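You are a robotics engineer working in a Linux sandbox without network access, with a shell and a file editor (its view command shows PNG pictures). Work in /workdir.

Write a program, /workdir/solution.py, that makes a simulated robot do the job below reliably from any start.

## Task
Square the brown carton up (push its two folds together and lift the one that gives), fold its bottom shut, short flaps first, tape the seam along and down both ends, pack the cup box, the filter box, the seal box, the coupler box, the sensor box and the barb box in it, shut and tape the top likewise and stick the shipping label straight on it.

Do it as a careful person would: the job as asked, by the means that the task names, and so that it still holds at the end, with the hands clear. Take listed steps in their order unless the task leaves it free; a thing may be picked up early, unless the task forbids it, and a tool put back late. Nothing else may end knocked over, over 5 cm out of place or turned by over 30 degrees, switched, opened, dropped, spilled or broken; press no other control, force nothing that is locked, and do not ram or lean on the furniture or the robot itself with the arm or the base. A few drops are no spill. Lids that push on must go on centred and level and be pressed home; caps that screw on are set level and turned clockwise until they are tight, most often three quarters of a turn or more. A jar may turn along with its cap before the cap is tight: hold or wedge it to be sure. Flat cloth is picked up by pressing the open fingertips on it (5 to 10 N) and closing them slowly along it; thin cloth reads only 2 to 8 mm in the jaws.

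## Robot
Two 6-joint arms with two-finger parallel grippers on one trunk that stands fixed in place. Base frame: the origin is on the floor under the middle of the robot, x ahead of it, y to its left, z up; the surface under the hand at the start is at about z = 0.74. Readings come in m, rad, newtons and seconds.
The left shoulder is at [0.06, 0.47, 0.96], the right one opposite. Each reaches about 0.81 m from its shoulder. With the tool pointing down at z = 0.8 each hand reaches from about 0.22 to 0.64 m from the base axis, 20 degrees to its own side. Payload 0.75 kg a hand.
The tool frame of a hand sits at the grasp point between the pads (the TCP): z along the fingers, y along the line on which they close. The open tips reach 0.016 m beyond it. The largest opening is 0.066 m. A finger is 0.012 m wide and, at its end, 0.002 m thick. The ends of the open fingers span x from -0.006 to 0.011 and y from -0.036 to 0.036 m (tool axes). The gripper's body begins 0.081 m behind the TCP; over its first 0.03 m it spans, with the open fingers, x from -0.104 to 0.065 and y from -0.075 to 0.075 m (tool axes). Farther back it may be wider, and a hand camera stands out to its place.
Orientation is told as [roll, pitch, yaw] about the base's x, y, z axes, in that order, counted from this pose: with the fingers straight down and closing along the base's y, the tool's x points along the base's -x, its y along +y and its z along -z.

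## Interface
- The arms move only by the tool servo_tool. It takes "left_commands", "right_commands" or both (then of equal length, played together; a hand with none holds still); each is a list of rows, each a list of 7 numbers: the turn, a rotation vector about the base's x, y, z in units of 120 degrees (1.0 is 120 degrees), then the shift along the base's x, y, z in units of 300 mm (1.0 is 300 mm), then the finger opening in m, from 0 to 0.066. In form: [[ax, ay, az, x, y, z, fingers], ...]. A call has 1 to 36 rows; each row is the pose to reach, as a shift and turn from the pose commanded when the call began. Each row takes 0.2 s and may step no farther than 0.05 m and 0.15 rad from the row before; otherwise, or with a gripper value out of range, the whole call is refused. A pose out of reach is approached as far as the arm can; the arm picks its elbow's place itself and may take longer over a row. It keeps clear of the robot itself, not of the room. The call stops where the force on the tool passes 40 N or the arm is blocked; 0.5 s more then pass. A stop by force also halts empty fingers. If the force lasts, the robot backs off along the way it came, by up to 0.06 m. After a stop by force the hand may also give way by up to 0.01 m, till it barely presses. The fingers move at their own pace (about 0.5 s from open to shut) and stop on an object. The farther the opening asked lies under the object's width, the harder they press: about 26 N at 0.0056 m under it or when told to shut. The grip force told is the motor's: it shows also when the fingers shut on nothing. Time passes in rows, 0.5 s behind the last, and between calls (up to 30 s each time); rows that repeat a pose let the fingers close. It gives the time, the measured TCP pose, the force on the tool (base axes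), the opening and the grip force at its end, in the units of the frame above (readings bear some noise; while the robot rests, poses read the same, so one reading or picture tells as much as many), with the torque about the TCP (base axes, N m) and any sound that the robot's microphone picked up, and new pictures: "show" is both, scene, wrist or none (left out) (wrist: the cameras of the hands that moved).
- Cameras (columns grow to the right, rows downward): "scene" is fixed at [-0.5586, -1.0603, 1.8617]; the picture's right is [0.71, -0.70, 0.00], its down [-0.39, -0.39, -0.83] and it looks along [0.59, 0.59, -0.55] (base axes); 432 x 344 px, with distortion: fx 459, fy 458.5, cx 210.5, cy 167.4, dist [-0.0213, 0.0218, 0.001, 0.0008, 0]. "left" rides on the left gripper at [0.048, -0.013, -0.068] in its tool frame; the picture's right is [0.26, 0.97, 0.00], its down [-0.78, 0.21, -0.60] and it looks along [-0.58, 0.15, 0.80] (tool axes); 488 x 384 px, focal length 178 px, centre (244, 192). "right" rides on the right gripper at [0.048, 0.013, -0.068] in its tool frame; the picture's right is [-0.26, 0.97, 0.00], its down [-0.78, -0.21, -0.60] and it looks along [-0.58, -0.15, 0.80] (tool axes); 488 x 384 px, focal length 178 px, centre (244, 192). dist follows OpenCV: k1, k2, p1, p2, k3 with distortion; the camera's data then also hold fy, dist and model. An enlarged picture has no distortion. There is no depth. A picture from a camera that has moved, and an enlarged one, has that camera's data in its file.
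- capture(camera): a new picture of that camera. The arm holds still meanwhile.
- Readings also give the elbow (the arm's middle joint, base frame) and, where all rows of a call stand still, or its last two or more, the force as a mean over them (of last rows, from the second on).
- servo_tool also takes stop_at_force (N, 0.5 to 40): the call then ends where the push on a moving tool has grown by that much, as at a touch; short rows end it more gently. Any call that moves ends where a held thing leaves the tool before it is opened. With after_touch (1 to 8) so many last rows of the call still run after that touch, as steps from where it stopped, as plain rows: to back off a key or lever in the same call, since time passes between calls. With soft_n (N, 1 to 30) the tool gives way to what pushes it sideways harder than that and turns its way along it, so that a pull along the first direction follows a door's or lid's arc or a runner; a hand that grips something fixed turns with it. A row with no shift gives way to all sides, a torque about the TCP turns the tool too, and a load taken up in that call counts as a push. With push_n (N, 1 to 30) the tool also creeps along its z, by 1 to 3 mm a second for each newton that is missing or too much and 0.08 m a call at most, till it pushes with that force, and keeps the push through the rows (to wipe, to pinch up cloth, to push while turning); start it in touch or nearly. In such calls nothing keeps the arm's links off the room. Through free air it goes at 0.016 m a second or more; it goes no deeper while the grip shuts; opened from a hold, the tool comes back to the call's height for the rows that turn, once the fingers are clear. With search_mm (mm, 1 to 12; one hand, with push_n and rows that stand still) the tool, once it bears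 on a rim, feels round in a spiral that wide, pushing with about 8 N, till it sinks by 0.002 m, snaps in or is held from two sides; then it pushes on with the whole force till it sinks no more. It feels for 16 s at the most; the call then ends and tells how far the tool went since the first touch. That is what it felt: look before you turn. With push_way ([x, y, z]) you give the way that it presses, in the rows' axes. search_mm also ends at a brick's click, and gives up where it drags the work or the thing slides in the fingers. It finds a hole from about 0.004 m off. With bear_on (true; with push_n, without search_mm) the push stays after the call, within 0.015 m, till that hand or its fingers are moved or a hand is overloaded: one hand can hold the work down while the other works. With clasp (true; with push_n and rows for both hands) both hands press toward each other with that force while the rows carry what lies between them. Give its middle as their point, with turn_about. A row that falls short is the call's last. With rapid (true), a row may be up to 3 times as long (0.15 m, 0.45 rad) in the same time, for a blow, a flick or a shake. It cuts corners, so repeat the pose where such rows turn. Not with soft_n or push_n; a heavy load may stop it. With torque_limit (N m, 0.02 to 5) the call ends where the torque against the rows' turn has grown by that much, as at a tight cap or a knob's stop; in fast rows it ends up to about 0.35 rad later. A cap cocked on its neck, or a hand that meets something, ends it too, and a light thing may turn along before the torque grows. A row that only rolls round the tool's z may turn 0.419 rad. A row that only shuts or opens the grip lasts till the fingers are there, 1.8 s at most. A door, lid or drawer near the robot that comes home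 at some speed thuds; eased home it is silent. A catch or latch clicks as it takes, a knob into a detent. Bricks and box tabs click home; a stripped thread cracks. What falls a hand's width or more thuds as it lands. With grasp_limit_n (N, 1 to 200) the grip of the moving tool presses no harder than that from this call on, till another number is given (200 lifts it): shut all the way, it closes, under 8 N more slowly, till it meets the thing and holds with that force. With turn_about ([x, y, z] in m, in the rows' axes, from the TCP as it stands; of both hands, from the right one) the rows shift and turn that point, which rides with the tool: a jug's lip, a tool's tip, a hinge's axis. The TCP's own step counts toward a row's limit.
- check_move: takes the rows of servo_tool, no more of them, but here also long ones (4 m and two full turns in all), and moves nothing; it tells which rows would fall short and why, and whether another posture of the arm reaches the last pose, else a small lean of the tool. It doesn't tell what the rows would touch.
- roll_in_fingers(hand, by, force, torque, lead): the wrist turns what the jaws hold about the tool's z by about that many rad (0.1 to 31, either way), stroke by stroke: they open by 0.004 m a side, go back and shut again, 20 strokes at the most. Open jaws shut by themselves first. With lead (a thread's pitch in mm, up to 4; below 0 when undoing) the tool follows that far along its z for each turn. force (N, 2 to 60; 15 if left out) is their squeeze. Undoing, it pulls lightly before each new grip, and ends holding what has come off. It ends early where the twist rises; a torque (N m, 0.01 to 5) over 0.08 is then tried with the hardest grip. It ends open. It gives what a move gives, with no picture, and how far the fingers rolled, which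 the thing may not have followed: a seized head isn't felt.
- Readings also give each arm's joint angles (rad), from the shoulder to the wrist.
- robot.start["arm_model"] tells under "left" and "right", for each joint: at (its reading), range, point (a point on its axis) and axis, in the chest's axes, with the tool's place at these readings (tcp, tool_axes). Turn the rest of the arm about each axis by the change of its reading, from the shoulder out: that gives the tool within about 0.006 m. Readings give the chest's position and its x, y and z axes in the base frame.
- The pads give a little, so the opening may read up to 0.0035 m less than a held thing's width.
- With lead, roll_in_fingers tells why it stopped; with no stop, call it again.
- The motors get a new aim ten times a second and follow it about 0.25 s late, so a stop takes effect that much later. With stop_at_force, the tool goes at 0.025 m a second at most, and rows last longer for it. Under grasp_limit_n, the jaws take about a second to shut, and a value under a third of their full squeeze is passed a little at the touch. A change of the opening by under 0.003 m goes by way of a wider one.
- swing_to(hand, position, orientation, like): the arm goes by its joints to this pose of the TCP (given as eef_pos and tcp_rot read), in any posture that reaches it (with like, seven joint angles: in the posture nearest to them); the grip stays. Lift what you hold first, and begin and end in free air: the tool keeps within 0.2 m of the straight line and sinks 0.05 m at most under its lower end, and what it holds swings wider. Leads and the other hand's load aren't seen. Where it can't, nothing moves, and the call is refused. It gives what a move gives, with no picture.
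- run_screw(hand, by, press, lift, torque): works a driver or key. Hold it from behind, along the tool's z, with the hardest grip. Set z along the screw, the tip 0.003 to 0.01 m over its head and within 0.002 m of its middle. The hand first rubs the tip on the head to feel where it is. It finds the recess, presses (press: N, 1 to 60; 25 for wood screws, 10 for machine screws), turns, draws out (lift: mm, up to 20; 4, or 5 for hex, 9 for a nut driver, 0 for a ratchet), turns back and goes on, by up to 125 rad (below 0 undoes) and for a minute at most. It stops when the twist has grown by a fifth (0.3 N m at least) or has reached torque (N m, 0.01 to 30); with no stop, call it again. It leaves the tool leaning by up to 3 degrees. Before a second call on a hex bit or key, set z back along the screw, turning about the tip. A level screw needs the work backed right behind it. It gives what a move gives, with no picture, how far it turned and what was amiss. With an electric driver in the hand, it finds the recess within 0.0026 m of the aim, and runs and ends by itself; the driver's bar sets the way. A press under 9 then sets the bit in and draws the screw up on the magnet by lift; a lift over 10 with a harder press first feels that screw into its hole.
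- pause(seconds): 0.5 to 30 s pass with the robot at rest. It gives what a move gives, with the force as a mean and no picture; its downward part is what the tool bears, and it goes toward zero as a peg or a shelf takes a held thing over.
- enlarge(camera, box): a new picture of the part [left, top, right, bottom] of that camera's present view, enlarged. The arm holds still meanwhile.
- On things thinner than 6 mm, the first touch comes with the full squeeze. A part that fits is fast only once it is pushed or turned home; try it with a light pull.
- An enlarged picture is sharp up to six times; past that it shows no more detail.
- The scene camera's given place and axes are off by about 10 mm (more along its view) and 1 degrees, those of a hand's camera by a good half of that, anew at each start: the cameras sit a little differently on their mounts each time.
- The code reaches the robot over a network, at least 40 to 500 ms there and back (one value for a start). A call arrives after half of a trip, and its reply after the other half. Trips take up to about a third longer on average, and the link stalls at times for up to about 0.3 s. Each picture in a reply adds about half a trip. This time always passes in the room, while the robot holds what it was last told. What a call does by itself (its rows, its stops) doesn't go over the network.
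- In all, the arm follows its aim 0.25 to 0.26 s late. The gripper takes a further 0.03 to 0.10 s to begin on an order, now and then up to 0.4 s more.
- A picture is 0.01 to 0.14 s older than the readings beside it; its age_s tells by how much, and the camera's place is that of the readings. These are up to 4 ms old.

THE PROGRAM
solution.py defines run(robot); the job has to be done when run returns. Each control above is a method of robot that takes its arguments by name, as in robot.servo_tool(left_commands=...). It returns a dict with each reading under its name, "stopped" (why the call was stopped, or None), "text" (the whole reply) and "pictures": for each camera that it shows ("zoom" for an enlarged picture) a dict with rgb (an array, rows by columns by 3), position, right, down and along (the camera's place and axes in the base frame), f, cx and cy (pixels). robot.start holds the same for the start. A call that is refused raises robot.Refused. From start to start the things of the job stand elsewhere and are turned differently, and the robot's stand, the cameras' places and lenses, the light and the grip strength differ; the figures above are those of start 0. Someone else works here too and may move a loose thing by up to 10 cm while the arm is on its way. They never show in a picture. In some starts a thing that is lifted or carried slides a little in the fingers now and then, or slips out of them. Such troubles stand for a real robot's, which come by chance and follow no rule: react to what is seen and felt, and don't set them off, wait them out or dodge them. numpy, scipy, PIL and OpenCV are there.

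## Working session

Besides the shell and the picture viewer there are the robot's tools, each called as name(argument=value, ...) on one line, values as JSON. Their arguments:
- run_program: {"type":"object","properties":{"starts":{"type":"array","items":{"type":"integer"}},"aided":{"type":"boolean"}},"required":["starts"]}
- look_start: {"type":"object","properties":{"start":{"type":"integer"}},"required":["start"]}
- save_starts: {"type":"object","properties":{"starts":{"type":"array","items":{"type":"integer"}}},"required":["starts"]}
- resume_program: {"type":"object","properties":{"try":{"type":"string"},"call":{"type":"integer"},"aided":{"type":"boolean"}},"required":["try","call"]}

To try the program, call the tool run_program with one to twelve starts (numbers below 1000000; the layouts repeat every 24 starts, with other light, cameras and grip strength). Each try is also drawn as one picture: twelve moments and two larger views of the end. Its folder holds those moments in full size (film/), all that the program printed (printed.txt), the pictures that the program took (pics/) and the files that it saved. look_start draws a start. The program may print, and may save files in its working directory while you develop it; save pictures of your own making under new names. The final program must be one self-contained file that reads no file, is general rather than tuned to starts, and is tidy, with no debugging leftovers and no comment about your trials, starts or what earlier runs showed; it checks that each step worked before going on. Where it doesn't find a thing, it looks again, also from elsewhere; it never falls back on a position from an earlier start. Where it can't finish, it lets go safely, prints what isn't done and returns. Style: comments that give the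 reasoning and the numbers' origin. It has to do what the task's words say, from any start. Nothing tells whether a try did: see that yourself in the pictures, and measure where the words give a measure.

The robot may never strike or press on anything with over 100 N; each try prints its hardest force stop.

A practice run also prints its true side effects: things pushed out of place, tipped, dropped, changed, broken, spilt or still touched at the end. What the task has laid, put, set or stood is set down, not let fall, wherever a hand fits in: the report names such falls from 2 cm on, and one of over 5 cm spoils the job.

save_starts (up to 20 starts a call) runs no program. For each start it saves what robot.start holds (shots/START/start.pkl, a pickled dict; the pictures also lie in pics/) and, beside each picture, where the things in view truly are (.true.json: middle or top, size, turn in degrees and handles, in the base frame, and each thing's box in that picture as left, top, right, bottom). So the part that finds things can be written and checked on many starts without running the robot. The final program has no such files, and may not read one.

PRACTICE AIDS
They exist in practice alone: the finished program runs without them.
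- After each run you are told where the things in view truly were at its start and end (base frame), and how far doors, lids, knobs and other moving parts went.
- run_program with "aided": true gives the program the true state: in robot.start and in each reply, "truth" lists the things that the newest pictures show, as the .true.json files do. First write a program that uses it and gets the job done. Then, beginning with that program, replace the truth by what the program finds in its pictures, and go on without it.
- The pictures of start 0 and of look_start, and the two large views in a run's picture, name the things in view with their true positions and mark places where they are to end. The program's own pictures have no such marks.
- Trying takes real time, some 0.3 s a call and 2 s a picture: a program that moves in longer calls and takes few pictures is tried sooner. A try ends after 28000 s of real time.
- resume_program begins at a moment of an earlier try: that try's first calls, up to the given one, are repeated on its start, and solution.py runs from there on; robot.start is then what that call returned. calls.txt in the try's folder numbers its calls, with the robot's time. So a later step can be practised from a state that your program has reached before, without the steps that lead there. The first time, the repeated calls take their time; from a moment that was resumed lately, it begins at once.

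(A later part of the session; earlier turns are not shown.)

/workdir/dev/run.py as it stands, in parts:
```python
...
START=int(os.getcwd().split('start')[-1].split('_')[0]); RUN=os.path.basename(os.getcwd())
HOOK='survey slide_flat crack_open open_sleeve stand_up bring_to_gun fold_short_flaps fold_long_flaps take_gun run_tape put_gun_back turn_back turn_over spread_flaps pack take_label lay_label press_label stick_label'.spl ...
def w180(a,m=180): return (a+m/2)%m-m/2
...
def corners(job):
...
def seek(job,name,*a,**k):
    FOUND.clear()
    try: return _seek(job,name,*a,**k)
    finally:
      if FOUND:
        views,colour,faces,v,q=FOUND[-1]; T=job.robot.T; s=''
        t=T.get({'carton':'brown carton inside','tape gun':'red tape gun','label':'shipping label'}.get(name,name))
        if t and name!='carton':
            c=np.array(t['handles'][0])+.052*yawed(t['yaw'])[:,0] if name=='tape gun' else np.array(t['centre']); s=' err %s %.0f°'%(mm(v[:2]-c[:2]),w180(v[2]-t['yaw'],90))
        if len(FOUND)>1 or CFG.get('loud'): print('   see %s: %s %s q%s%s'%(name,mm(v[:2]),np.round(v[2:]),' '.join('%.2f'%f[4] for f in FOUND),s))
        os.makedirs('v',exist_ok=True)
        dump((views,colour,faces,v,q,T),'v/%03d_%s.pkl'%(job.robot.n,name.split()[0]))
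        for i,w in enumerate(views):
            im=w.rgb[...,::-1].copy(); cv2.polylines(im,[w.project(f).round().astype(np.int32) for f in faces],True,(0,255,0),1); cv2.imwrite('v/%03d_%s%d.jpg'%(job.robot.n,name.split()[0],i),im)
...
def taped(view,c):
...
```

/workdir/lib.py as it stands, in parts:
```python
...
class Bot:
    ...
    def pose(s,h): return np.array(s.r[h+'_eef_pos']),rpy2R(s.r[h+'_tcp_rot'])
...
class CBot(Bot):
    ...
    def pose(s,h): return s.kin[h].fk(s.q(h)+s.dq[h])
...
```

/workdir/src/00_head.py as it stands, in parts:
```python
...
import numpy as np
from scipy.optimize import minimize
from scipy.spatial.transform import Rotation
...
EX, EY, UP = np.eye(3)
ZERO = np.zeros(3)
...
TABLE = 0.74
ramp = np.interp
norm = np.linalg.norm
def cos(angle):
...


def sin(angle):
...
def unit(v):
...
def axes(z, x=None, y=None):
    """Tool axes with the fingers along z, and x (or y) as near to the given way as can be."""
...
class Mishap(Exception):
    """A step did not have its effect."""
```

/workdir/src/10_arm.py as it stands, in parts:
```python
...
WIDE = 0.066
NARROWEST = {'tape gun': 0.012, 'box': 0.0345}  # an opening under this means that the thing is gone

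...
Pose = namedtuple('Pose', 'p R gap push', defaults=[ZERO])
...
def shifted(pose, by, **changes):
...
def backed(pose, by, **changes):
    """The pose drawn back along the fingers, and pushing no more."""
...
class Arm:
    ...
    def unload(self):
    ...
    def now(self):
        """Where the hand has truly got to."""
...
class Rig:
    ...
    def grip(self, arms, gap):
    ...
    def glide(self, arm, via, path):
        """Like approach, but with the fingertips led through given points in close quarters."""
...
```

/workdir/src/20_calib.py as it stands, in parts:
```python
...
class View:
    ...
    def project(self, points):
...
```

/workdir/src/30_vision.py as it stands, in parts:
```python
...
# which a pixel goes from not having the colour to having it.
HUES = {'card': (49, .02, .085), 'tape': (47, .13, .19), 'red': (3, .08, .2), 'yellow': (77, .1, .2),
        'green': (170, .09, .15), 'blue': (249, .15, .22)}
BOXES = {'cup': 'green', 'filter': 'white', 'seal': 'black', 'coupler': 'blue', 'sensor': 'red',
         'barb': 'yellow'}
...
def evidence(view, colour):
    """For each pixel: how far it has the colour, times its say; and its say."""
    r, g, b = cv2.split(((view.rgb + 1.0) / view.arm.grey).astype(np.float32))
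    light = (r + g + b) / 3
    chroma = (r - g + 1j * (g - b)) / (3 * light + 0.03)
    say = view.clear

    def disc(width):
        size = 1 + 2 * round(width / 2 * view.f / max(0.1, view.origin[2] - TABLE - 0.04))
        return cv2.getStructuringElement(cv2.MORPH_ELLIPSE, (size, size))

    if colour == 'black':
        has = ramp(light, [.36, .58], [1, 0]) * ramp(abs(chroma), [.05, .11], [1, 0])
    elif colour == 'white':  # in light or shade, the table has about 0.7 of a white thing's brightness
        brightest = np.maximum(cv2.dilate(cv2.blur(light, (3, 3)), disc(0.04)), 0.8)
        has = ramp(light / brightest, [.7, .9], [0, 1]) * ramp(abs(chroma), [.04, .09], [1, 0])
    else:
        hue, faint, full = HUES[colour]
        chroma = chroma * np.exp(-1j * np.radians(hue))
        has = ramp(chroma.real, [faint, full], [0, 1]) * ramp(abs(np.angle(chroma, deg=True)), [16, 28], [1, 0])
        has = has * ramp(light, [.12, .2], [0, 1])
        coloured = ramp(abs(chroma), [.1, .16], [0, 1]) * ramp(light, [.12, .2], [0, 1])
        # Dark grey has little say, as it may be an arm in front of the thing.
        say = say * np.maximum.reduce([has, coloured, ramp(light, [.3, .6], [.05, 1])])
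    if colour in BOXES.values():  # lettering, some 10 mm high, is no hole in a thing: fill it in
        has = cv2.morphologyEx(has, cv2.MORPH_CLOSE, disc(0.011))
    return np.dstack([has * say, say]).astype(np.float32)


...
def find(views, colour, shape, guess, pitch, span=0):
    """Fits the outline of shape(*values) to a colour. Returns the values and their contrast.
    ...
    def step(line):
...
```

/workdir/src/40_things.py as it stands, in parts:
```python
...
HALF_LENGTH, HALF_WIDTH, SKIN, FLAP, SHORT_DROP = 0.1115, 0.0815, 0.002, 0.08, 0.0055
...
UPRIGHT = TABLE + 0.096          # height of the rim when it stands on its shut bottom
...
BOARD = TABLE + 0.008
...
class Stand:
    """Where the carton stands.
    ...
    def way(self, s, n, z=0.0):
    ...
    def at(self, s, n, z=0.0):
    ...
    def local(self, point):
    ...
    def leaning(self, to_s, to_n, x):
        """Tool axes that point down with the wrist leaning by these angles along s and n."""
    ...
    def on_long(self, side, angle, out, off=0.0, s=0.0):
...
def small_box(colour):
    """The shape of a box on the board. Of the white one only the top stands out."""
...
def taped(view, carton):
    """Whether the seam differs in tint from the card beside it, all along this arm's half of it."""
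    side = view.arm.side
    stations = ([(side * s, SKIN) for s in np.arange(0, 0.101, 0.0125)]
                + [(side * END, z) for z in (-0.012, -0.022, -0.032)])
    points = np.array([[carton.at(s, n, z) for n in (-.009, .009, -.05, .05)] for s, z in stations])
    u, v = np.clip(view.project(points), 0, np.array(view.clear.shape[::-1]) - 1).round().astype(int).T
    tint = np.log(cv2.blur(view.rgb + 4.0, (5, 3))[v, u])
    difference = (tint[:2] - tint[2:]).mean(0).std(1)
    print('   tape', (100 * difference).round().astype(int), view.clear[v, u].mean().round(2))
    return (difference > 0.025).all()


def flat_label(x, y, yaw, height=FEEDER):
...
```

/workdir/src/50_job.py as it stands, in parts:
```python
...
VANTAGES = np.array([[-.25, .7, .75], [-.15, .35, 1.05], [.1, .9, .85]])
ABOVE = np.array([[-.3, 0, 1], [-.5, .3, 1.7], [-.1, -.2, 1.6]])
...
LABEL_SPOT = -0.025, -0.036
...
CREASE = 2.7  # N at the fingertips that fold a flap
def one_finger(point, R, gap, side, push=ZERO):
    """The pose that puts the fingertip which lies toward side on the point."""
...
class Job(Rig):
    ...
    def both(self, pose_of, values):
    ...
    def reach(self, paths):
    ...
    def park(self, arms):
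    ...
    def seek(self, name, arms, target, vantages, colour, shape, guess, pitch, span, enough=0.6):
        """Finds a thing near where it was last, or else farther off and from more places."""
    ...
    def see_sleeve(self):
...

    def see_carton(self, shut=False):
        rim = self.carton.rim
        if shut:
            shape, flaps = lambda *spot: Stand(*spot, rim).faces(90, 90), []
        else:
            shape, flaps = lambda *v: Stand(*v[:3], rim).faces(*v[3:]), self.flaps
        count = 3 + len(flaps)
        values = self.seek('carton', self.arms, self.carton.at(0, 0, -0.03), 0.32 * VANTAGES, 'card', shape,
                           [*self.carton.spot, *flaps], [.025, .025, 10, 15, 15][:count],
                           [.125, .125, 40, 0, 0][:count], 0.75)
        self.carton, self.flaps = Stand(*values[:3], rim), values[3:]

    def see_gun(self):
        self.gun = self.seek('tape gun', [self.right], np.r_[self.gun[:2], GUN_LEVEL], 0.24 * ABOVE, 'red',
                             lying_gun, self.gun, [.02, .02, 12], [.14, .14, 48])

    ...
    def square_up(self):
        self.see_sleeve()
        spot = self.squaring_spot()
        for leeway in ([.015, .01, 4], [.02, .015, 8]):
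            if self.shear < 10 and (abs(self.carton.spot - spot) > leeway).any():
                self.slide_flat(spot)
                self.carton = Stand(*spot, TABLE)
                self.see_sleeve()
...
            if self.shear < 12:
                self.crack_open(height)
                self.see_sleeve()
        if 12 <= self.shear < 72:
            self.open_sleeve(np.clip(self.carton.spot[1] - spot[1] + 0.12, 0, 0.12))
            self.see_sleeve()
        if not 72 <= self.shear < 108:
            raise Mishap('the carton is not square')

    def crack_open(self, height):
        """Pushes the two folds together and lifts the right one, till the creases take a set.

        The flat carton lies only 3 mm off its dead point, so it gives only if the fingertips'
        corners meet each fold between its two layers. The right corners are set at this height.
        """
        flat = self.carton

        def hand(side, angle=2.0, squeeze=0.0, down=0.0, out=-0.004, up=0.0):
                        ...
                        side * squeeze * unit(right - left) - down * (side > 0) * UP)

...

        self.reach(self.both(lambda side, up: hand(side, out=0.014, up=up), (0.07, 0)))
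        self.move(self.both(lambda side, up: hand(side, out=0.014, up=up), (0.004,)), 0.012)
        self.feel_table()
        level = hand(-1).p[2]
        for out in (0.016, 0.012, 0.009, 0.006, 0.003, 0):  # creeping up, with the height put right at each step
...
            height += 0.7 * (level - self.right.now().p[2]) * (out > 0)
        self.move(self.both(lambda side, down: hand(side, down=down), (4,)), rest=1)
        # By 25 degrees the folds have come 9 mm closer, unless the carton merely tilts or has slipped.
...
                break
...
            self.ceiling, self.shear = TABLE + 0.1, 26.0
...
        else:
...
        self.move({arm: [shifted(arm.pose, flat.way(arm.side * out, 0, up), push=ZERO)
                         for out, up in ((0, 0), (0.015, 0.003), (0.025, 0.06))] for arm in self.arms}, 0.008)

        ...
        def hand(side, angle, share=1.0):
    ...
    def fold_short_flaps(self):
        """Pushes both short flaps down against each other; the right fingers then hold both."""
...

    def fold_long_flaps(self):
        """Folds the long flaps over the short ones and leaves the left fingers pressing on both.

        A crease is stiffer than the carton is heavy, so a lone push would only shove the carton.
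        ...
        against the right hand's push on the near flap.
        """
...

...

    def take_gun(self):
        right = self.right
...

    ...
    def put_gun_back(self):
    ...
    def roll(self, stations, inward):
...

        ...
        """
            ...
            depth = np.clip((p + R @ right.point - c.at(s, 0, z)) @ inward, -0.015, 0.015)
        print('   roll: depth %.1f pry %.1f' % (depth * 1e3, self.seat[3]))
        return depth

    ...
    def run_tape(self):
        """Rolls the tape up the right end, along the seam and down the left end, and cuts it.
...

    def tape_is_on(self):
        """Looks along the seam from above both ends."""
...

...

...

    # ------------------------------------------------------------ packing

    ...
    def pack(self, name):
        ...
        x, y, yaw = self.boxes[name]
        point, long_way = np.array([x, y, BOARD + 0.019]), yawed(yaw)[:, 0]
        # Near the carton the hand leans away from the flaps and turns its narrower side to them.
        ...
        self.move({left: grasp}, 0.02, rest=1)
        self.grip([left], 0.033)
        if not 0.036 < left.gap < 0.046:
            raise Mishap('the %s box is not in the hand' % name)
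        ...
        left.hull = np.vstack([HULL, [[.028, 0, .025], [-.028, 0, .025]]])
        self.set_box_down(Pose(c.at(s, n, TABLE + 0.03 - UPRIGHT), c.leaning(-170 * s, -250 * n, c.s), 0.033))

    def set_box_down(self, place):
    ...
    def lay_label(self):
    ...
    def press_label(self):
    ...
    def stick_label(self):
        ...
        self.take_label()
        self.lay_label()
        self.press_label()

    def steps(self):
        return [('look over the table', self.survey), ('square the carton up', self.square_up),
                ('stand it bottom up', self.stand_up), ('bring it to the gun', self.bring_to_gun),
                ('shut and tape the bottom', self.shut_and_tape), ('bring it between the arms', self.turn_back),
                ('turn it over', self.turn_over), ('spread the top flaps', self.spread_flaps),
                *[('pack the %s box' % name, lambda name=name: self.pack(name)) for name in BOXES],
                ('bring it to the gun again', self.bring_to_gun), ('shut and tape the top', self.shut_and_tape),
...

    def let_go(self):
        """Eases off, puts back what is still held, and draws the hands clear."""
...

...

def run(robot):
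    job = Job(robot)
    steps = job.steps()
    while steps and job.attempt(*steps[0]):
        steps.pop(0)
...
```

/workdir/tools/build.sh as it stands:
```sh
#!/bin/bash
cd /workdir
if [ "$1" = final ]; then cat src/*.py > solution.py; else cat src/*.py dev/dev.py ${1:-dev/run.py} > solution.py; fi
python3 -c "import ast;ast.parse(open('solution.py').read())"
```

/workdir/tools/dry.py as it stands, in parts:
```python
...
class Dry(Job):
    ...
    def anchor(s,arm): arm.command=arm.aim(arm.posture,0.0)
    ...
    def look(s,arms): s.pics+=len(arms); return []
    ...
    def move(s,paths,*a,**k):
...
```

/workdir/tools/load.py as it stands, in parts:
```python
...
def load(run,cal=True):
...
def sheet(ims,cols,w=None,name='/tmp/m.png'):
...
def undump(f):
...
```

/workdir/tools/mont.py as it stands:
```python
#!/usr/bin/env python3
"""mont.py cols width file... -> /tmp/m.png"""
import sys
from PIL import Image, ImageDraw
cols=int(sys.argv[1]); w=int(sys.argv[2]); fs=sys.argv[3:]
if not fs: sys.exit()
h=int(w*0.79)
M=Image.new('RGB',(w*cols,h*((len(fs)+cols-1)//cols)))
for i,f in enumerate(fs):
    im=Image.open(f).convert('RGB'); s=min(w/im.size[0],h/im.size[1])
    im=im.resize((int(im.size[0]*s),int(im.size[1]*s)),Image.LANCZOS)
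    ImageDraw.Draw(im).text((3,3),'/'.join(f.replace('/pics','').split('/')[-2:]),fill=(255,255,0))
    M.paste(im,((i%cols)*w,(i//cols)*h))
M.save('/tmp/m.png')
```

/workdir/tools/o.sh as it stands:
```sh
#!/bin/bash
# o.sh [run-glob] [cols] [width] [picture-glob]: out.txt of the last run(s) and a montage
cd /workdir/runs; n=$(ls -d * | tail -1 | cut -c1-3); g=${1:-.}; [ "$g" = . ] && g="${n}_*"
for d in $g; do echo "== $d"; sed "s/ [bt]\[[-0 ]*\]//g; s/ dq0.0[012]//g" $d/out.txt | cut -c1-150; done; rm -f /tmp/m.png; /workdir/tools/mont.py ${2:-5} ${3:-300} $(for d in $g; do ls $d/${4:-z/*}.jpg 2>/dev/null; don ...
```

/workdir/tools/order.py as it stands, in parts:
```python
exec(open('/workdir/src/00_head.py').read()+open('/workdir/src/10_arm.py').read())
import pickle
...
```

```bash
cd /workdir && python3 - <<'E'
p='src/50_job.py'; s=open(p).read()
s=s.replace("""        for height, force in ((0.007, 9), (0.006, 12), (0.008, 12), (0.005, 14)):
            if self.shear < 12:
                self.crack_open(height, force)""","""        for height in (0.007, 0.0055, 0.0085):
            if self.shear < 12:
                self.crack_open(height)""")
s=s.replace("def crack_open(self, height, force):","def crack_open(self, height):")
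old=s[s.index("        def arc(*angles):"):s.index("        self.reach(self.both(lambda side, up: hand(side, out=0.014, up=up), (0.07, 0)))")]
s=s.replace(old,'''        def arc(force, *angles):
            """Returns how far apart the folds then are; the hands flex unseen by 1.1 mm a newton."""
            self.move(self.both(lambda side, angle: hand(side, angle, force * ramp(angle, [25, 45], [1, .5]), 4),
                                angles), 0.005, rest=2)
            return norm(self.left.now().p - self.right.now().p) + 0.0011 * force

''')
old=s[s.index("        # By 25 degrees the folds have come"):s.index("        self.move({arm: [shifted(arm.pose, flat.way(arm.side * out, 0, up), push=ZERO)")]
s=s.replace(old,'''        # By 25 degrees the folds have come 9 mm closer, unless the carton merely tilts or has slipped.
        apart = arc(8, 2)
        arc(8, 10, 18)
        for force in (8, 11, 14, 17):
            closer = apart - arc(force, 25)
            print('   closer', force, round(closer * 1e3, 1))
            if closer > 0.005:
                break
        if 0.005 < closer < 0.022:
            self.ceiling, self.shear = TABLE + 0.1, 26.0
            arc(force, 35, 45, 55, 60, 50, 40, 30)
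        else:
            arc(4, 15, 6)
''')
s=s.replace("hand(1, out=out, up=out / 3)","hand(1, out=out, up=0.003 + out / 4)")
open(p,'w').write(s)
E
sed -n '/def crack_open/,/def open_sleeve/p' src/50_job.py | tail -32
cat > dev/cfg.py <<'E'
plan='job.see_sleeve(); job.crack_open(.007); rest(1)'
fine=('arc',); chunk=12; probe='corners(job)'; stop='fold_long_flaps'
E
tools/build.sh
```

```text
        def arc(force, *angles):
            """Returns how far apart the folds then are; the hands flex unseen by 1.1 mm a newton."""
            self.move(self.both(lambda side, angle: hand(side, angle, force * ramp(angle, [25, 45], [1, .5]), 4),
                                angles), 0.005, rest=2)
            return norm(self.left.now().p - self.right.now().p) + 0.0011 * force

        self.reach(self.both(lambda side, up: hand(side, out=0.014, up=up), (0.07, 0)))
        self.move(self.both(lambda side, up: hand(side, out=0.014, up=up), (0.004,)), 0.012)
        self.feel_table()
        level = hand(-1).p[2]
        for out in (0.016, 0.012, 0.009, 0.006, 0.003, 0):  # creeping up, with the height put right at each step
            self.move({self.left: hand(1, out=out, up=0.003 + out / 4), self.right: hand(-1, out=out)}, 0.003, rest=1)
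            height += 0.7 * (level - self.right.now().p[2]) * (out > 0)
        self.move(self.both(lambda side, down: hand(side, down=down), (4,)), rest=1)
        # By 25 degrees the folds have come 9 mm closer, unless the carton merely tilts or has slipped.
        apart = arc(8, 2)
        arc(8, 10, 18)
        for force in (8, 11, 14, 17):
            closer = apart - arc(force, 25)
            print('   closer', force, round(closer * 1e3, 1))
            if closer > 0.005:
                break
        if 0.005 < closer < 0.022:
            self.ceiling, self.shear = TABLE + 0.1, 26.0
            arc(force, 35, 45, 55, 60, 50, 40, 30)
        else:
            arc(4, 15, 6)
        self.move({arm: [shifted(arm.pose, flat.way(arm.side * out, 0, up), push=ZERO)
                         for out, up in ((0, 0), (0.015, 0.003), (0.025, 0.06))] for arm in self.arms}, 0.008)

    def open_sleeve(self, slide):
```

resume_program(try="060_start11", call=66, aided=true)

```text
start 11: the program ran to its end; ended at 358 s after 89 calls; force stops 0; side effects: carton back bottom is still touched; carton front bottom is still touched; picture: runs/066_start11/film.png
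truly, at the start (base frame, m): brown carton middle [0.419, 0.211, 0.742], turned -103.0 degrees; cup box middle [0.444, 0.5, 0.765], turned -43.0 degrees; brown carton inside top [0.378, 0.221, 0.823], turned -103.0 degrees; filter box middle [0.51, 0.431, 0.765], turned -50.0 degrees; seal box middle [0.501, 0.556, 0.765], turned -48.0 degrees; coupler box middle [0.568, 0.487, 0.765], turned -41.0 degrees; sensor box middle [0.559, 0.612, 0.765], turned -42.0 degrees; barb box middle [0.625, 0.543, 0.765], turned -49.0 degrees; shipping label middle [0.427, -0.411, 0.815], turned -104.0 degrees; brown carton back bottom flap middle [0.296, 0.076, 0.751], turned to 0.0 degrees (shut 90.0, open 0.0); brown carton back wall middle [0.382, 0.055, 0.751], turned to 178.0 degrees (shut 90.0, open 0.0); brown carton back top flap middle [0.469, 0.035, 0.751], turned to 0.0 degrees (shut 90.0, open 0.0); brown carton front bottom flap middle [0.332, 0.231, 0.742], turned to 0.0 degrees (shut 90.0, open 0.0); brown carton left bottom flap middle [0.343, 0.26, 0.748], turned to 0.0 degrees (shut 90.0, open 0.0); parts board middle [0.529, 0.516, 0.744], turned -46.0 degrees; brown carton left wall middle [0.426, 0.24, 0.748], turned to 2.0 degrees (shut 90.0, open 0.0)
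truly, at the end (base frame, m): brown carton middle [0.342, -0.044, 0.869], turned -32.0 degrees; cup box middle [0.444, 0.5, 0.765], turned -43.0 degrees; brown carton inside top [0.386, 0.025, 0.911], turned -32.0 degrees; filter box middle [0.51, 0.431, 0.765], turned -50.0 degrees; seal box middle [0.501, 0.556, 0.765], turned -48.0 degrees; coupler box middle [0.568, 0.487, 0.765], turned -41.0 degrees; sensor box middle [0.559, 0.612, 0.765], turned -42.0 degrees; barb box middle [0.625, 0.543, 0.765], turned -49.0 degrees; shipping label middle [0.427, -0.411, 0.815], turned -104.0 degrees; brown carton left bottom flap middle [0.328, 0.061, 0.913], turned to 90.0 degrees (shut 90.0, open 0.0); brown carton left wall middle [0.294, 0.084, 0.869], turned to 88.2 degrees (shut 90.0, open 0.0); brown carton back bottom flap middle [0.413, 0.057, 0.917], turned to 90.3 degrees (shut 90.0, open 0.0); brown carton front bottom flap middle [0.364, -0.01, 0.917], turned to 90.3 degrees (shut 90.0, open 0.0); brown carton back wall middle [0.434, 0.091, 0.869], turned to 91.8 degrees (shut 90.0, open 0.0); brown carton left top flap middle [0.294, 0.084, 0.784], turned to -0.0 degrees (shut 90.0, open 0.0); brown carton right bottom flap middle [0.449, -0.014, 0.913], turned to 90.0 degrees (shut 90.0, open 0.0)
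truly, parts that move: brown carton back bottom flap turns from 90 (shut) to 0 (open) degrees: 0 at the start, -5.9 to 90.3 on the way, 90.3 at the end; brown carton back wall turns from 90 (shut) to 0 (open) degrees: 178 at the start, 45 to 178 on the way, 91.8 at the end; brown carton back top flap turns from 90 (shut) to 0 (open) degrees: 0 at the start, 0 to 0 on the way, 0 at the end; brown carton front bottom flap turns from 90 (shut) to 0 (open) degrees: 0 at the start, 0 to 90.3 on the way, 90.3 at the end; brown carton left bottom flap turns from 90 (shut) to 0 (open) degrees: 0 at the start, -8.3 to 95.3 on the way, 90 at the end; brown carton left wall turns from 90 (shut) to 0 (open) degrees: 2 at the start, 2 to 119.9 on the way, 88.2 at the end; brown carton left top flap turns from 90 (shut) to 0 (open) degrees: 0 at the start, 0 to 0 on the way, -0 at the end; brown carton right bottom flap turns from 90 (shut) to 0 (open) degrees: -0 at the start, -6.5 to 99.4 on the way, 90 at the end
```

```bash
cd /workdir && tools/o.sh . 7 215
```

```text
== 066_start11
resumed 66 dt -0.2 dq 0.003
    [81] arc:227 l s109.1/108.7 z2.8/2.6 r s-262.1/-262.0 z6.4/6.3 sq2.0 tilt0 [0.4, 0.196, 0.742]
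    [83] arc:227 l s109.3/109.0 z3.6/3.4 r s-257.7/-257.7 z47.3/47.1 sq8.3 tilt3 [0.399, 0.197, 0.748]
    [85] arc:227 l s109.3/108.9 z4.1/4.0 r s-250.0/-250.0 z66.6/66.5 sq22.1 tilt0 [0.399, 0.196, 0.743]
   closer 8 6.9
    [87] arc:227 l s109.7/109.3 z6.0/5.9 r s-221.0/-220.9 z112.7/112.8 sq42.9 tilt1 [0.399, 0.196, 0.743]
    [89] arc:227 l s110.4/109.9 z6.7/6.6 r s-196.1/-196.1 z134.4/134.8 sq55.2 tilt1 [0.399, 0.196, 0.743]
    [91] arc:227 l s109.0/108.6 z5.4/5.3 r s-234.1/-234.0 z94.9/95.1 sq35.2 tilt0 [0.4, 0.195, 0.743]
    [93] arc:227 l s108.6/108.3 z4.6/4.4 r s-241.5/-241.5 z83.9/84.2 sq30.5 tilt0 [0.4, 0.195, 0.742]
[95] 196s crack_open C 400 195 742 y-94 t0 sq16
[105] 232s open_sleeve C 391 79 742 y-94 t0
[118] 261s stand_up C 308 83 869 y-89 t90 sq
[128] 287s bring_to_gun C 340 -48 869 y-34 t90 b[0 -1 0 0]
[137] 309s fold_short_flaps C 336 -46 869 y-34 t90 b[94 99 0 -0]
[155] 357s fold_long_flaps C 342 -44 869 y-32 t90 b[shut]
real 196s
```

```bash
cd /workdir; python3 - <<'E'
p='src/50_job.py'; s=open(p).read()

# ---- folding split so that sprung-back long flaps can be closed again
old=s[s.index("    def fold_long_flaps(self):"):s.index("    def take_gun(self):")]
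new='''    def on_near_flap(self, angle, off=0.0, force=1.35 * CREASE):
        """The right fingers lie in their arm's own plane, so that the wrist can pass through straight."""
        c = self.carton
        point, lean = c.on_long(-1, angle, 0.06, 0.006 + off, 0.02), ramp(angle, [-45, 0], [70, 40])
        R = axes(sin(lean) * unit((point - self.right.shoulder) * [1, 1, 0]) - cos(lean) * UP, -UP)
        return Pose(point, R, 0.02, force * c.way(0, cos(angle), -sin(angle)))

    def fold_long_flaps(self):
        """Folds the near long flap shut over the short ones, and the far one part of the way.

        A crease is stiffer than the carton is heavy, so a lone push would only shove the carton.
        The left hand bends the far flap in a pinch, till it keeps the short ones down, and holds
        against the right hand's push on the near flap.
        """
        c, left, right, first, near = self.carton, self.left, self.right, self.flaps[1], self.on_near_flap

        def pinching(angle, gap=0.0, push=ZERO):
            along = c.way(0, -sin(angle), cos(angle))
            R = axes(-cos(25) * c.s - sin(25) * along, -along)
            return Pose(c.on_long(1, angle, 0.048, 0, 0.08), R, gap, push)

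        bend = [pinching(angle) for angle in np.linspace(first, 40, 8)]
        self.glide(left, [], [backed(bend[0], 0.07, gap=0.04)] + bend + [pinching(60)])
        self.move({left: pinching(first, 0.04)}, 0.018)
        self.grip([left], 0)
        self.move({left: bend}, 0.006)
        arc = [near(angle) for angle in np.linspace(first + 15, 90, 8)]
        self.move({right: backed(right.pose, 0.04)}, 0.015)
        self.glide(right, [c.at(0.02, -0.05, 0.125), near(first, 0.04).p + 0.06 * UP], [near(first, 0.03, 0)] + arc)
        self.move({left: [pinching(50), pinching(60)], right: near(first, 0, 0)}, 0.01)
        self.move({right: arc, left: [pinching(60, 0, -pose.push * [1, 1, 0]) for pose in arc]}, 0.006)
        self.flaps = np.array([88.0, 55.0])  # to which they would spring back
        self.move({left: [pinching(angle) for angle in (50, 40, 30)]}, 0.008)
        self.grip([left], 0.04)
        self.move({left: backed(left.pose, 0.07)}, 0.015)

    def refold_near_flap(self):
        """Once creased, a flap that has sprung back gives to a lone push."""
        arc = [self.on_near_flap(angle, 0, ramp(angle, [50, 90], [0, CREASE])) for angle in range(30, 91, 10)]
        self.ceiling = self.carton.rim + FLAP
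        self.park([self.left])
        self.reach({self.right: [shifted(arc[0], 0.04 * UP)] + arc})
        self.move({self.right: arc}, 0.006)

    def hold_seam(self):
        """Shuts the far flap, and has the left fingers take both long flaps over from the right ones."""
        c, left, right = self.carton, self.left, self.right

        def far(angle, off=0.0):
            return Pose(c.on_long(1, angle, 0.05, 0.006 + off, 0.08),
                        c.leaning(40, ramp(angle, [30, 90], [25, 8]), c.s), 0.01, -ramp(angle, [30, 90], [0, 5]) * UP)

        arc = [far(angle) for angle in range(30, 91, 10)]
        self.glide(left, [], [shifted(far(30, 0.03), c.way(0.06, 0, 0.03))] + arc)
        self.move({left: far(30, 0.03)}, 0.015)
        self.move({left: arc}, 0.006)
        # The far finger stays put while the other one crosses the seam and comes down beyond it.
        spot, R = c.at(0.08, 0.034, SKIN), left.pose.R
        self.move({left: [one_finger(spot, R, gap, c.n, -5 * UP) for gap in np.linspace(0.01, WIDE, 12)]})
        self.move({left: one_finger(spot, c.leaning(40, 0, c.s), WIDE, c.n, -12 * UP)}, 0.005)
        self.move({right: [shifted(right.pose, c.way(*by), push=ZERO)
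                           for by in ((0, -.03, .05), (-.1, -.05, .12))]}, 0.015)
        if abs(c.local(left.now().p)[2] - SKIN) > 0.012:
            raise Mishap('the flaps are not down')
        self.carton = Stand(*self.seek(
            'shut carton', [right], c.at(-0.02, 0), 0.27 * VANTAGES, 'card',
            lambda *spot: Stand(*spot, c.rim).faces(90, 90), c.spot, [.01, .01, 4], [.04, .04, 12], 0.7), c.rim)
        self.ceiling = c.rim + 0.01

'''
s=s.replace(old,new)
old=s[s.index("    def tape_is_on(self):"):s.index("    # ------------------------------------------------------------ packing")]
new='''    def check_tape(self):
        """Looks along the seam from above both ends, between the fingers."""
        self.see_carton(shut=True)
        c = self.carton
        self.reach(self.both(lambda side, s: Pose(c.at(side * s, -0.014, 0.035), c.leaning(0, -22, side * c.s), WIDE),
                             [0.17]))
        if not all([taped(view, c) for view in self.look(self.arms)]):
            raise Mishap('the tape does not cover the whole seam')

    def shut_and_tape(self):
        self.see_carton()
        if self.flaps[1] < 30:
            self.fold_short_flaps()
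            self.fold_long_flaps()
        else:
            self.refold_near_flap()
        self.hold_seam()
        if not self.attempt('pick up the tape gun', self.take_gun, [self.right]):
            raise Mishap('the tape gun cannot be picked up')
        self.run_tape()
        self.put_gun_back()
        self.check_tape()

'''
s=s.replace(old,new)

old=s[s.index("    def let_go(self):"):s.index("def run(robot):")]
new='''    def let_go(self, arms):
        """Eases off, puts back what is still held, and draws the hands clear."""
        for arm in arms:
            if arm.holds and arm.gap < NARROWEST[arm.holds]:
                arm.unload()
        self.move({arm: arm.pose._replace(push=ZERO, gap=arm.pose.gap if arm.holds else max(arm.gap, 0.025))
                   for arm in arms}, rest=2)
        low = [arm for arm in arms if arm.pose.p[2] < self.ceiling + 0.02 and not arm.holds]
        if low:
            self.move({arm: backed(arm.pose, 0.05) for arm in low}, 0.01)
        if self.right.holds:
            self.put_gun_back()
        if self.left.holds:
            self.set_box_down(self.box_home)
        self.park(arms)
        for arm in arms:
            self.anchor(arm)

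    def succeeds(self, name, step):
        try:
            step()
        except (Mishap, self.robot.Refused) as trouble:
            print('Trying to %s: %s.' % (name, trouble))
            return False
        return True

    def attempt(self, name, step, arms):
        for _ in range(3):
            if self.succeeds(name, step):
                return True
            if not any(self.succeeds('let go', lambda: self.let_go(arms)) for _ in range(3)):
                break
        return False


'''
s=s.replace(old,new)
s=s.replace("job.attempt(*steps[0])","job.attempt(*steps[0], job.arms)")

# see_carton keeps the flap angles when shut
old=s[s.index("    def see_carton(self, shut=False):"):s.index("    def see_gun(self):")]
new='''    def see_carton(self, shut=False):
        """Finds the standing carton and, unless they are known to be shut, the angles of its flaps."""
        rim, count = self.carton.rim, 3 if shut else 5

        def shape(x, y, azimuth, short=90, long=90):
            return Stand(x, y, azimuth, rim).faces(min(short, 90), min(long, 90))

        values = self.seek('carton', self.arms, self.carton.at(0, 0, -0.03), 0.32 * VANTAGES, 'card', shape,
                           [*self.carton.spot, *self.flaps][:count], [.025, .025, 10, 15, 15][:count],
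                           [.125, .125, 40, 0, 0][:count], 0.75)
        self.carton = Stand(*values[:3], rim)
        self.flaps = np.full(2, 90.0) if shut else np.minimum(values[3:], 90)

'''
s=s.replace(old,new)
open(p,'w').write(s)

p='src/40_things.py'; s=open(p).read()
s=s.replace("for n in (-.009, .009, -.05, .05)","for n in (-.01, .01, -.036, .036)")
open(p,'w').write(s)
p='dev/run.py'; s=open(p).read()
s=s.replace("fold_short_flaps fold_long_flaps take_gun","fold_short_flaps hold_seam take_gun").replace("put_gun_back turn_back","put_gun_back check_tape turn_back")
s=s.replace("if t and name!='carton':","if t and 'carton' not in name:")
open(p,'w').write(s)
E
ls runs/060_start2/v/ | grep carton | tail -12; python3 - <<'E'
exec(open('/workdir/tools/load.py').read())
f=sorted(glob.glob('runs/060_start2/v/*carton.pkl'))
ims=[]
for g in f[-4:-2]:
    views,colour,faces,v,q,T=undump(g); print(g,v,q,len(views))
    for w in views[-2:]:
        im=w.rgb.copy(); cv2.polylines(im,[w.project(x).round().astype(np.int32) for x in faces],True,(0,255,0),1); ims+=[im,(np.dstack([evidence(w,'card')[...,0]]*2+[evidence(w,'card')[...,1]])*255).astype(np.uint8)]
sheet(ims,4,380)
E
```

```text
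294_carton0.jpg
294_carton1.jpg
294_carton2.jpg
294_carton3.jpg
305_carton.pkl
305_carton0.jpg
305_carton1.jpg
331_carton.pkl
331_carton0.jpg
369_carton.pkl
369_carton0.jpg
369_carton1.jpg
runs/060_start2/v/294_carton.pkl [  0.41   0.1   87.61 -34.97 -45.4 ] 0.7708354159596672 4
runs/060_start2/v/305_carton.pkl [  0.45  -0.03 136.58 -15.93 -43.26] 0.7931935314388486 2
```

View /tmp/m.png

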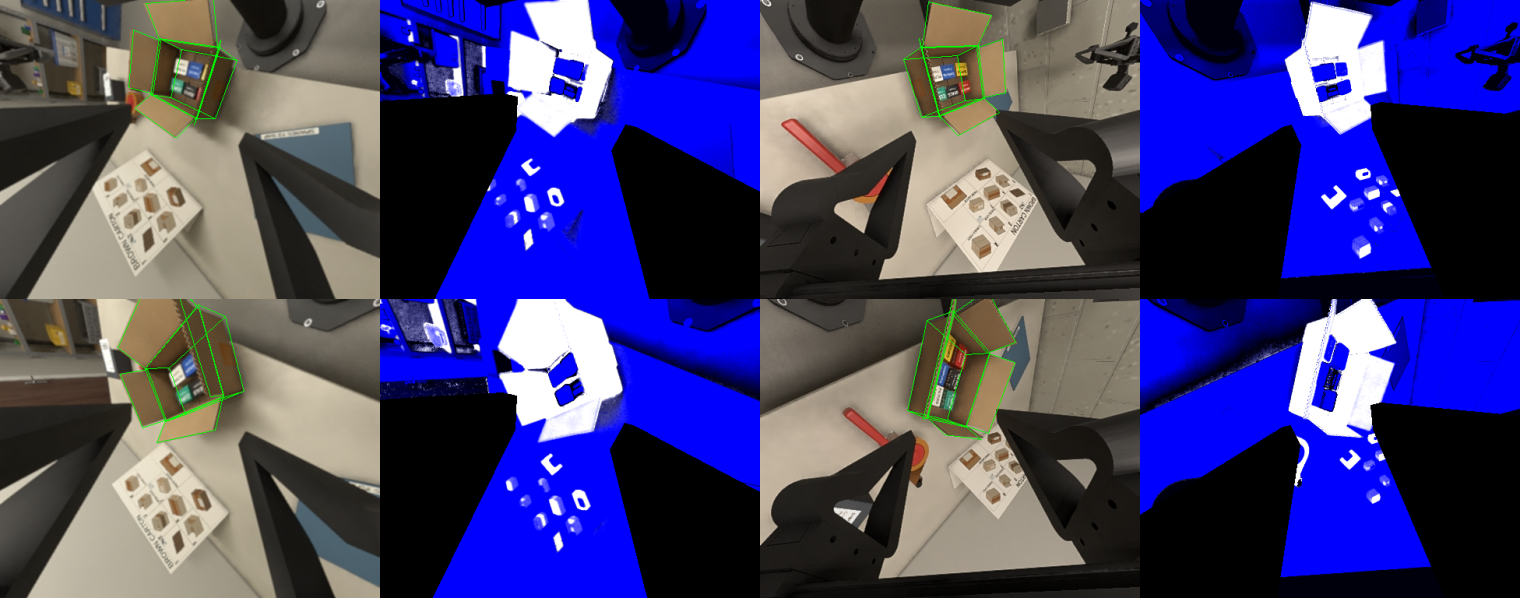

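```bash
cd /workdir && python3 - <<'E'
p='src/00_head.py'; s=open(p).read()
s=s.replace("from scipy.optimize","from scipy.ndimage import binary_fill_holes\nfrom scipy.optimize")
open(p,'w').write(s)
p='src/30_vision.py'; s=open(p).read()
s=s.replace("""        coloured = ramp(""","""        if colour == 'card':  # what it surrounds, such as the packed boxes, belongs to the carton
            has[binary_fill_holes(has > 0.5) & (has <= 0.5)] = 1
        coloured = ramp(""")
s=s.replace("""HUES = {'card': (49, .02, .085), 'tape': (47, .13, .19), 'red': (3, .08, .2), 'yellow': (77, .1, .2),
        'green': (170, .09, .15), 'blue': (249, .15, .22)}""","""HUES = {'card': (49, .02, .085), 'red': (3, .08, .2), 'yellow': (77, .1, .2), 'green': (170, .09, .15),
        'blue': (249, .15, .22)}""")
open(p,'w').write(s)
p='src/10_arm.py'; s=open(p).read()
s=s.replace("'box': 0.0345}","'box': 0.029}")
open(p,'w').write(s)
p='src/50_job.py'; s=open(p).read()
s=s.replace("np.array([x, y, BOARD + 0.019])","np.array([x, y, BOARD + 0.016])")
s=s.replace("""        self.grip([left], 0.033)
        if not 0.036 < left.gap < 0.046:""","""        self.grip([left], 0.027)
        if not 0.031 < left.gap < 0.046:""")
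s=s.replace("""        self.set_box_down(Pose(c.at(s, n, TABLE + 0.03 - UPRIGHT), c.leaning(-170 * s, -250 * n, c.s), 0.033))
""","""        self.set_box_down(Pose(c.at(s, n, TABLE + 0.027 - UPRIGHT), c.leaning(-170 * s, -250 * n, c.s), 0.027))
        spot, quality = find(self.look([left]), BOXES[name], small_box(BOXES[name]),
                             [*c.at(s, n)[:2], c.spot[2]], [.012, .012, 30], np.array([.024, .024, 30]))
        print('   packed', (1e3 * (c.local(spot) - [s, n, 0])[:2]).round(), round(spot[2] - c.spot[2]), round(quality, 2))
        if quality < 0.3:
            raise Mishap('the %s box is not in its place' % name)
""")
s=s.replace("""        self.lay_label()
        self.press_label()
""","""        self.lay_label()
        self.press_label()
        self.see_carton(shut=True)
        c = self.carton
        middle = c.at(*LABEL_SPOT, SKIN)
        spot = self.seek('label', [self.right], middle, 0.15 * ABOVE, 'white',
                         lambda *v: flat_label(*v, middle[2]), [*middle[:2], c.spot[2]], [.02, .02, 15], [.06, .06, 30])
        print('   label', (1e3 * c.local(spot)[:2]).round(), round(spot[2] - c.spot[2], 1))
""")
s=s.replace("            print('   closer', force, round(closer * 1e3, 1))\n","            print('   closer', force, round(closer * 1e3, 1), end='')\n")
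s=s.replace("print('   roll: depth %.1f pry %.1f' % (depth * 1e3, self.seat[3]))","print(' <%.0f p%.0f>' % (depth * 1e3, self.seat[3]), end='')")
open(p,'w').write(s)
E
sed -n 1,130p tools/dry.py
```

```text
import os;os.environ['OMP_NUM_THREADS']=os.environ['OPENBLAS_NUM_THREADS']='1'
exec(open('/workdir/tools/load.py').read())
import inspect
LAY=pickle.load(open('/workdir/lay.pkl','rb'))
for r in sorted(glob.glob('/workdir/runs/*/data.pkl')):
    k=int(r.split('start')[1].split('/')[0])
    if k<24 and r[14:17] in('043','044'): LAY[k]={**pickle.load(open(r,'rb'))[1],**LAY[k]}
EDGE=pickle.load(open('/workdir/edges.pkl','rb')) if os.path.exists('/workdir/edges.pkl') else {}
for f in glob.glob('/workdir/states/lay*.pk'):
    k=int(f[19:-3]); T,EDGE[k]=pickle.load(open(f,'rb')); LAY[k]={**LAY[k],**T}
def grid(xs,ys,zs): return np.array(list(itertools.product(xs,ys,zs)),float)
BODY=np.vstack([grid([-.015,0,.015],np.linspace(-.075,.075,7),[-.097,-.127]),grid([-.025,.025],[-.035,.035],[-.15,-.18,-.216]),
  [[x,y,z] for x,z in((-.1045,-.112),(-.0665,-.13),(-.115,-.135),(-.04,-.15)) for y in(-.021,.021)],grid([.044,.068],[-.027,.027],[-.083,-.107])])
def cloud(arm,P):
    p,R,pts,_=arm.chain(P.q); g=max(P.gap,.021 if arm.load[0] else 0)/2
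    fin=np.array([[x,k*(g+w*t),-.097*t] for t in(0,.2,.4,.6,.8) for k in(1,-1) for w in(0,.042) for x in(-.006-.016*t,.008+.01*t)])
    L=[fin,BODY.copy()]; L[1][:42,1]*=max(.052,g+.042)/.075
    if arm.load[0]:
        G=np.vstack([np.c_[.0565*RING[::4]+GUN_ROLL[:2],np.full(9,z)] for z in(-.025,.025)]+[[[-.3,.034,0],[-.25,.034,0]]]); L.append(arm.point+G@GUN_IN_HAND.T)
    c=p+np.vstack(L)@R.T
    fore=np.linspace(pts[2],pts[3],9)
    return np.vstack([c,fore]),np.r_[np.zeros(len(c)),np.full(9,.033)]
def box(c,r,centre,size,yaw):
    d=abs((c-centre)@(yawed(yaw) if np.isscalar(yaw) else yaw))-np.array(size)/2
    d=norm(np.maximum(d,0),axis=1)+np.minimum(d.max(1),0)-r
    return d.min(),part(d.argmin(),len(d))
def part(i,n): return 'fing' if i<40 else 'rail' if i<82 else 'body' if i<94 else 'mount' if i<102 else 'cam' if i<110 else 'fore' if i>=n-9 else 'gun'
class Dry(Job):
    def __init__(s,k):
        class Rb: start=pickle.load(open('/workdir/shots/%d/start.pkl'%k,'rb'))
        super().__init__(Rb); s.T=T=LAY[k]; s.rep={}; s.rows=0; s.pics=0; s.gone=set()
        s.E=EDGE.get(k,(min(.35,max(.2,T['brown carton']['centre'][0]-.16)),0))
    def anchor(s,arm): arm.command=arm.aim(arm.posture,0.0)
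    def survey(s):
        T=s.T
        for a in s.arms: a.adopt(Posture(CALIBRATION[-1],WIDE)); s.anchor(a)
        s.edge=s.E; t=T['brown carton']; s.carton=Stand(*t['centre'][:2],t['yaw']+180,TABLE)
        t=T['red tape gun']; s.gun=np.r_[(np.array(t['handles'][0])+.052*yawed(t['yaw'])[:,0])[:2],t['yaw']]
        t=T['shipping label']; s.label=np.r_[t['centre'][:2],t['yaw']+90]
        for n in BOXES: t=T.get(n+' box',T['parts board']); s.boxes[n]=np.r_[t['centre'][:2],t['yaw']]
    def seek(s,name,arms,target,vantages,colour,shape,guess,*a,**k):
        s.view(arms,target,vantages[0]); return np.array(guess,float)
    def look(s,arms): s.pics+=len(arms); return []
    def feel_table(s): pass
    def see_seat(s): pass
    def pack(s,name): s.gone.add(name); super().pack(name)
    def check(s,ok,what): pass
    def where(s):
        f=sys._getframe(); names=[]
        while f: names.append((f.f_code.co_name,f.f_lineno,f.f_code.co_filename)); f=f.f_back
        tr=any(n[0]=='travel' for n in names); s.gl=any(n[0]=='glide' for n in names)
        own=[n for n in names if n[2]=='<string>' and n[0] in Job.__dict__ and n[0] not in('reach','seek','view','both','park')] or [('end',0)]
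        return own[-1][0]+('.'+own[0][0] if len(own)>1 else '')+(':%d'%(own[0][1]-OFF))+('T' if tr else ''),tr
    def flag(s,w,k,v,txt=''):
        d=s.rep.setdefault(w,{})
        if k not in d or v<d[k][0]: d[k]=v,txt
    def move(s,paths,*a,**k):
        w,_=s.where()
        for arm in paths:
            def fol(pose,last,arm=arm):
                q=Arm.follow(arm,pose,last); p,R=arm.chain(q)[:2]
                e=norm(p+R@arm.point-pose.p-pose.R@arm.point); an=np.degrees(norm(rotvec(R@pose.R.T)))
                if e>.002: s.flag(w,arm.name[0]+' IKmm',-e)
                if an>3: s.flag(w,arm.name[0]+' IKdeg',-an/1e3,'q%s'%''.join(str(i) for i in range(6) if q[i]<LOWEST[i]+.02 or q[i]>HIGHEST[i]-.02))
                if abs(q-last).max()>.5: s.flag(w,arm.name[0]+' jump',-abs(q-last).max()*.0573)
                return q
            arm.follow=fol
        super().move(paths,*a,**k)
        for arm in paths: del arm.follow
    def play(s,tracks,rest=0):
        w,tr=s.where(); T=s.T; n=len(next(iter(tracks.values())))
        for i in list(range(0,n,1 if tr else 3))+[n-1]:
            C={a:cloud(a,tracks[a][i] if a in tracks else a.posture) for a in s.arms}
            (c1,r1),(c2,r2)=C.values(); D=norm(c1[:,None]-c2,axis=2)-r1[:,None]-r2
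            if D.min()<.012: u,v=np.unravel_index(D.argmin(),D.shape); s.flag(w,'arms',D.min(),part(u,len(c1))+'/'+part(v,len(c2)))
            for a in tracks:
                c,r=C[a]; O={}
                O['table']=box(c,np.r_[-np.ones(40),r[40:110],r[110:-9]-.012,r[-9:]],[s.E[0]+.5,0,.64],[1,3,.2],0)
                O['platform']=box(c,r,[-.02,0,.733],[.36,1.2,.2],0)
                O['poster']=box(c,r,[s.E[0]+.40+.08+.043,-.02,.74+.139-.025],[.1,.62,.32],turned(EY,30))
                if 'leaflet' in T: t=T['leaflet']; M=yawed(t['yaw']+90)@turned(EY,30); O['poster']=box(c,r,t['centre']+M@[.047,0,0],[.1,.42,.3],M)
                t=T['label feeder']; O['feeder']=box(c,r,t['centre'],t['size'],t['yaw'])
                if not s.right.load[0] and not(a is s.right and ('take_gun' in w or 'gun_back' in w) and not tr):
                    G=yawed(s.gun[2]); o=np.r_[s.gun[:2],GUN_LEVEL]-G@(GUN_GRIP*[1,1,0])
                    O['gun']=min([box(c,r,o+G@GUN_ROLL,[.105,.045,.052],s.gun[2]+k) for k in(0,45,90,135)]+[box(c,r,o+G@[-.03,.012,0],[.085,.05,.058],s.gun[2]),box(c,r,o+G@[-.235,.034,0],[.13,.021,.026],s.gun[2])])
                B=[box(c,r,[*v[:2],.7655],BOX,v[2]) for n_,v in s.boxes.items() if n_ not in s.gone]
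                if B: O['boxes']=min(B)
                t=T['parts board']; O['board']=box(c,r,t['centre'],t['size'],t['yaw'])
                k=s.carton
                if k.rim>.8 and (tr or 'pack' in w or 'gun_back' in w or 'take_gun' in w or 'run_tape' in w or 'label' in w):
                    M=np.c_[k.s,k.n,UP]; j=0; r=r if tr or 'pack' in w else np.r_[-np.ones(40),r[40:]]
                    B=[box(c[j:],r[j:],k.at(e*HALF_LENGTH,0,(TABLE-k.rim)/2),[.004,.167,k.rim-TABLE],M) for e in(1,-1)]+[box(c[j:],r[j:],k.at(0,e*HALF_WIDTH,(TABLE-k.rim)/2),[.227,.004,k.rim-TABLE],M) for e in(1,-1)]
                    if len(s.flaps) and s.ceiling>k.rim+.02:
                        for e in(1,-1):
                            B.append(box(c,r,k.on_short(e,s.flaps[0],.04),[.004,.16,.08],turned(k.n,-e*s.flaps[0]*-1)@M))
                            B.append(box(c,r,k.on_long(e,s.flaps[1],.04),[.223,.004,.08],turned(k.s,-e*s.flaps[1])@M))
                    O['carton']=min(B)
                for k,(d,t) in O.items():
                    if d<(.003 if k in('boxes','board') else .008): s.flag(w,a.name[0]+' '+k,d,t)
        super().play(tracks,rest)
        if os.environ.get('Q') and any(k in w for k in os.environ['Q'].split(',')): print('^'*(s.carton.rim==UPRIGHT)+w[-14:],*[a.name[0]+str(a.posture.q[3:].round(1)) for a in tracks],end='; ',flush=True)
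    def send(s,arms,rows):
        s.rows+=len(rows)+4
        for arm in arms:
            arm.reading=arm.posture.q; w=s.where()[0]
            arm.gap=max(arm.posture.gap,.0218 if 'take_gun' in w or arm.load[0] else .04 if 'pack' in w else 0)
        s.heard='rip '*9+'snap'
OFF=sum(len(open(f).readlines()) for f in sorted(glob.glob('/workdir/src/*.py'))[:5])
def dry(k):
    J=Dry(k); out=[]
    for name,step in J.steps():
        try: step()
        except Mishap as e: out.append((name,str(e),0,''))
        for w,d in J.rep.items():
            w=('^' if J.carton.rim==UPRIGHT and ('shut' in w or 'bring' in w) else '')+w.replace('shut_and_tape.','')
            out+=[(w,k_,v*1e3,t) for k_,(v,t) in d.items()]
        J.rep={}
    return out,J.rows*.2
if __name__=='__main__':
    from multiprocessing import Pool
    ks=[int(a) for a in sys.argv[1:] if a.isdigit()] or [k for k in range(24) if all(n in LAY[k] for n in('red tape gun','brown carton','shipping label','label feeder','parts board')) and 'handles' in LAY[k]['red tape gun']]; only=[a for a in sys.argv[1:] if not a.isdigit()]
    A={}; res=Pool(2).map(dry,ks)
    for k,(out,t) in zip(ks,res):
        for w,kind,v,txt in out:
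            if 'IKdeg' in kind and v>-8 or 'jump' in kind and v>-36: continue
            A.setdefault(w,{}).setdefault(kind,[]).append((v,k,txt))
    for w in sorted(A,key=lambda w:(w[0]=='^',w.split(':')[-1])):
        l=w+'  '+' | '.join('%s %.0f %s @%d x%d'%(kind,min(L)[0],min(L)[2],min(L)[1],len({k for _,k,_ in L})) for kind,L in A[w].items())
        if not only or any(o in l for o in only): print(l)
    print(len(ks),'layouts, time',np.mean([t for _,t in res]).round())
```

```bash
cd /workdir && (git init -q . 2>/dev/null; printf 'runs\nstates\nshots\nstart*\n*.pkl\nsolution.py\n__pycache__\n' > .gitignore; git add -A >/dev/null 2>&1; git -c user.name=me -c user.email=me@x commit -qm "before batch 067" && echo committed) ; : > dev/cfg.py; tools/build.sh; cat > tools/s.sh <<'E'
#!/bin/bash
# s.sh [run number] [extra grep pattern]: the troubles of a batch
cd /workdir/runs; n=${1:-.}; [ "$n" = . ] && n=$(ls -d * | tail -1 | cut -c1-3)
for d in $(ls -dv ${n}_*); do echo "== $d $(grep -o '\] [0-9]*s [a-z_]*' $d/out.txt | tail -1)"; grep -E "Trying|Not done|Traceback|Error${2:+|$2}" $d/out.txt | cut -c1-${W:-130} | uniq -c | sed 's/^ *1 //' | head -${H:-8}; done
E
chmod +x tools/s.sh
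```

```text
bash: git: command not found
```

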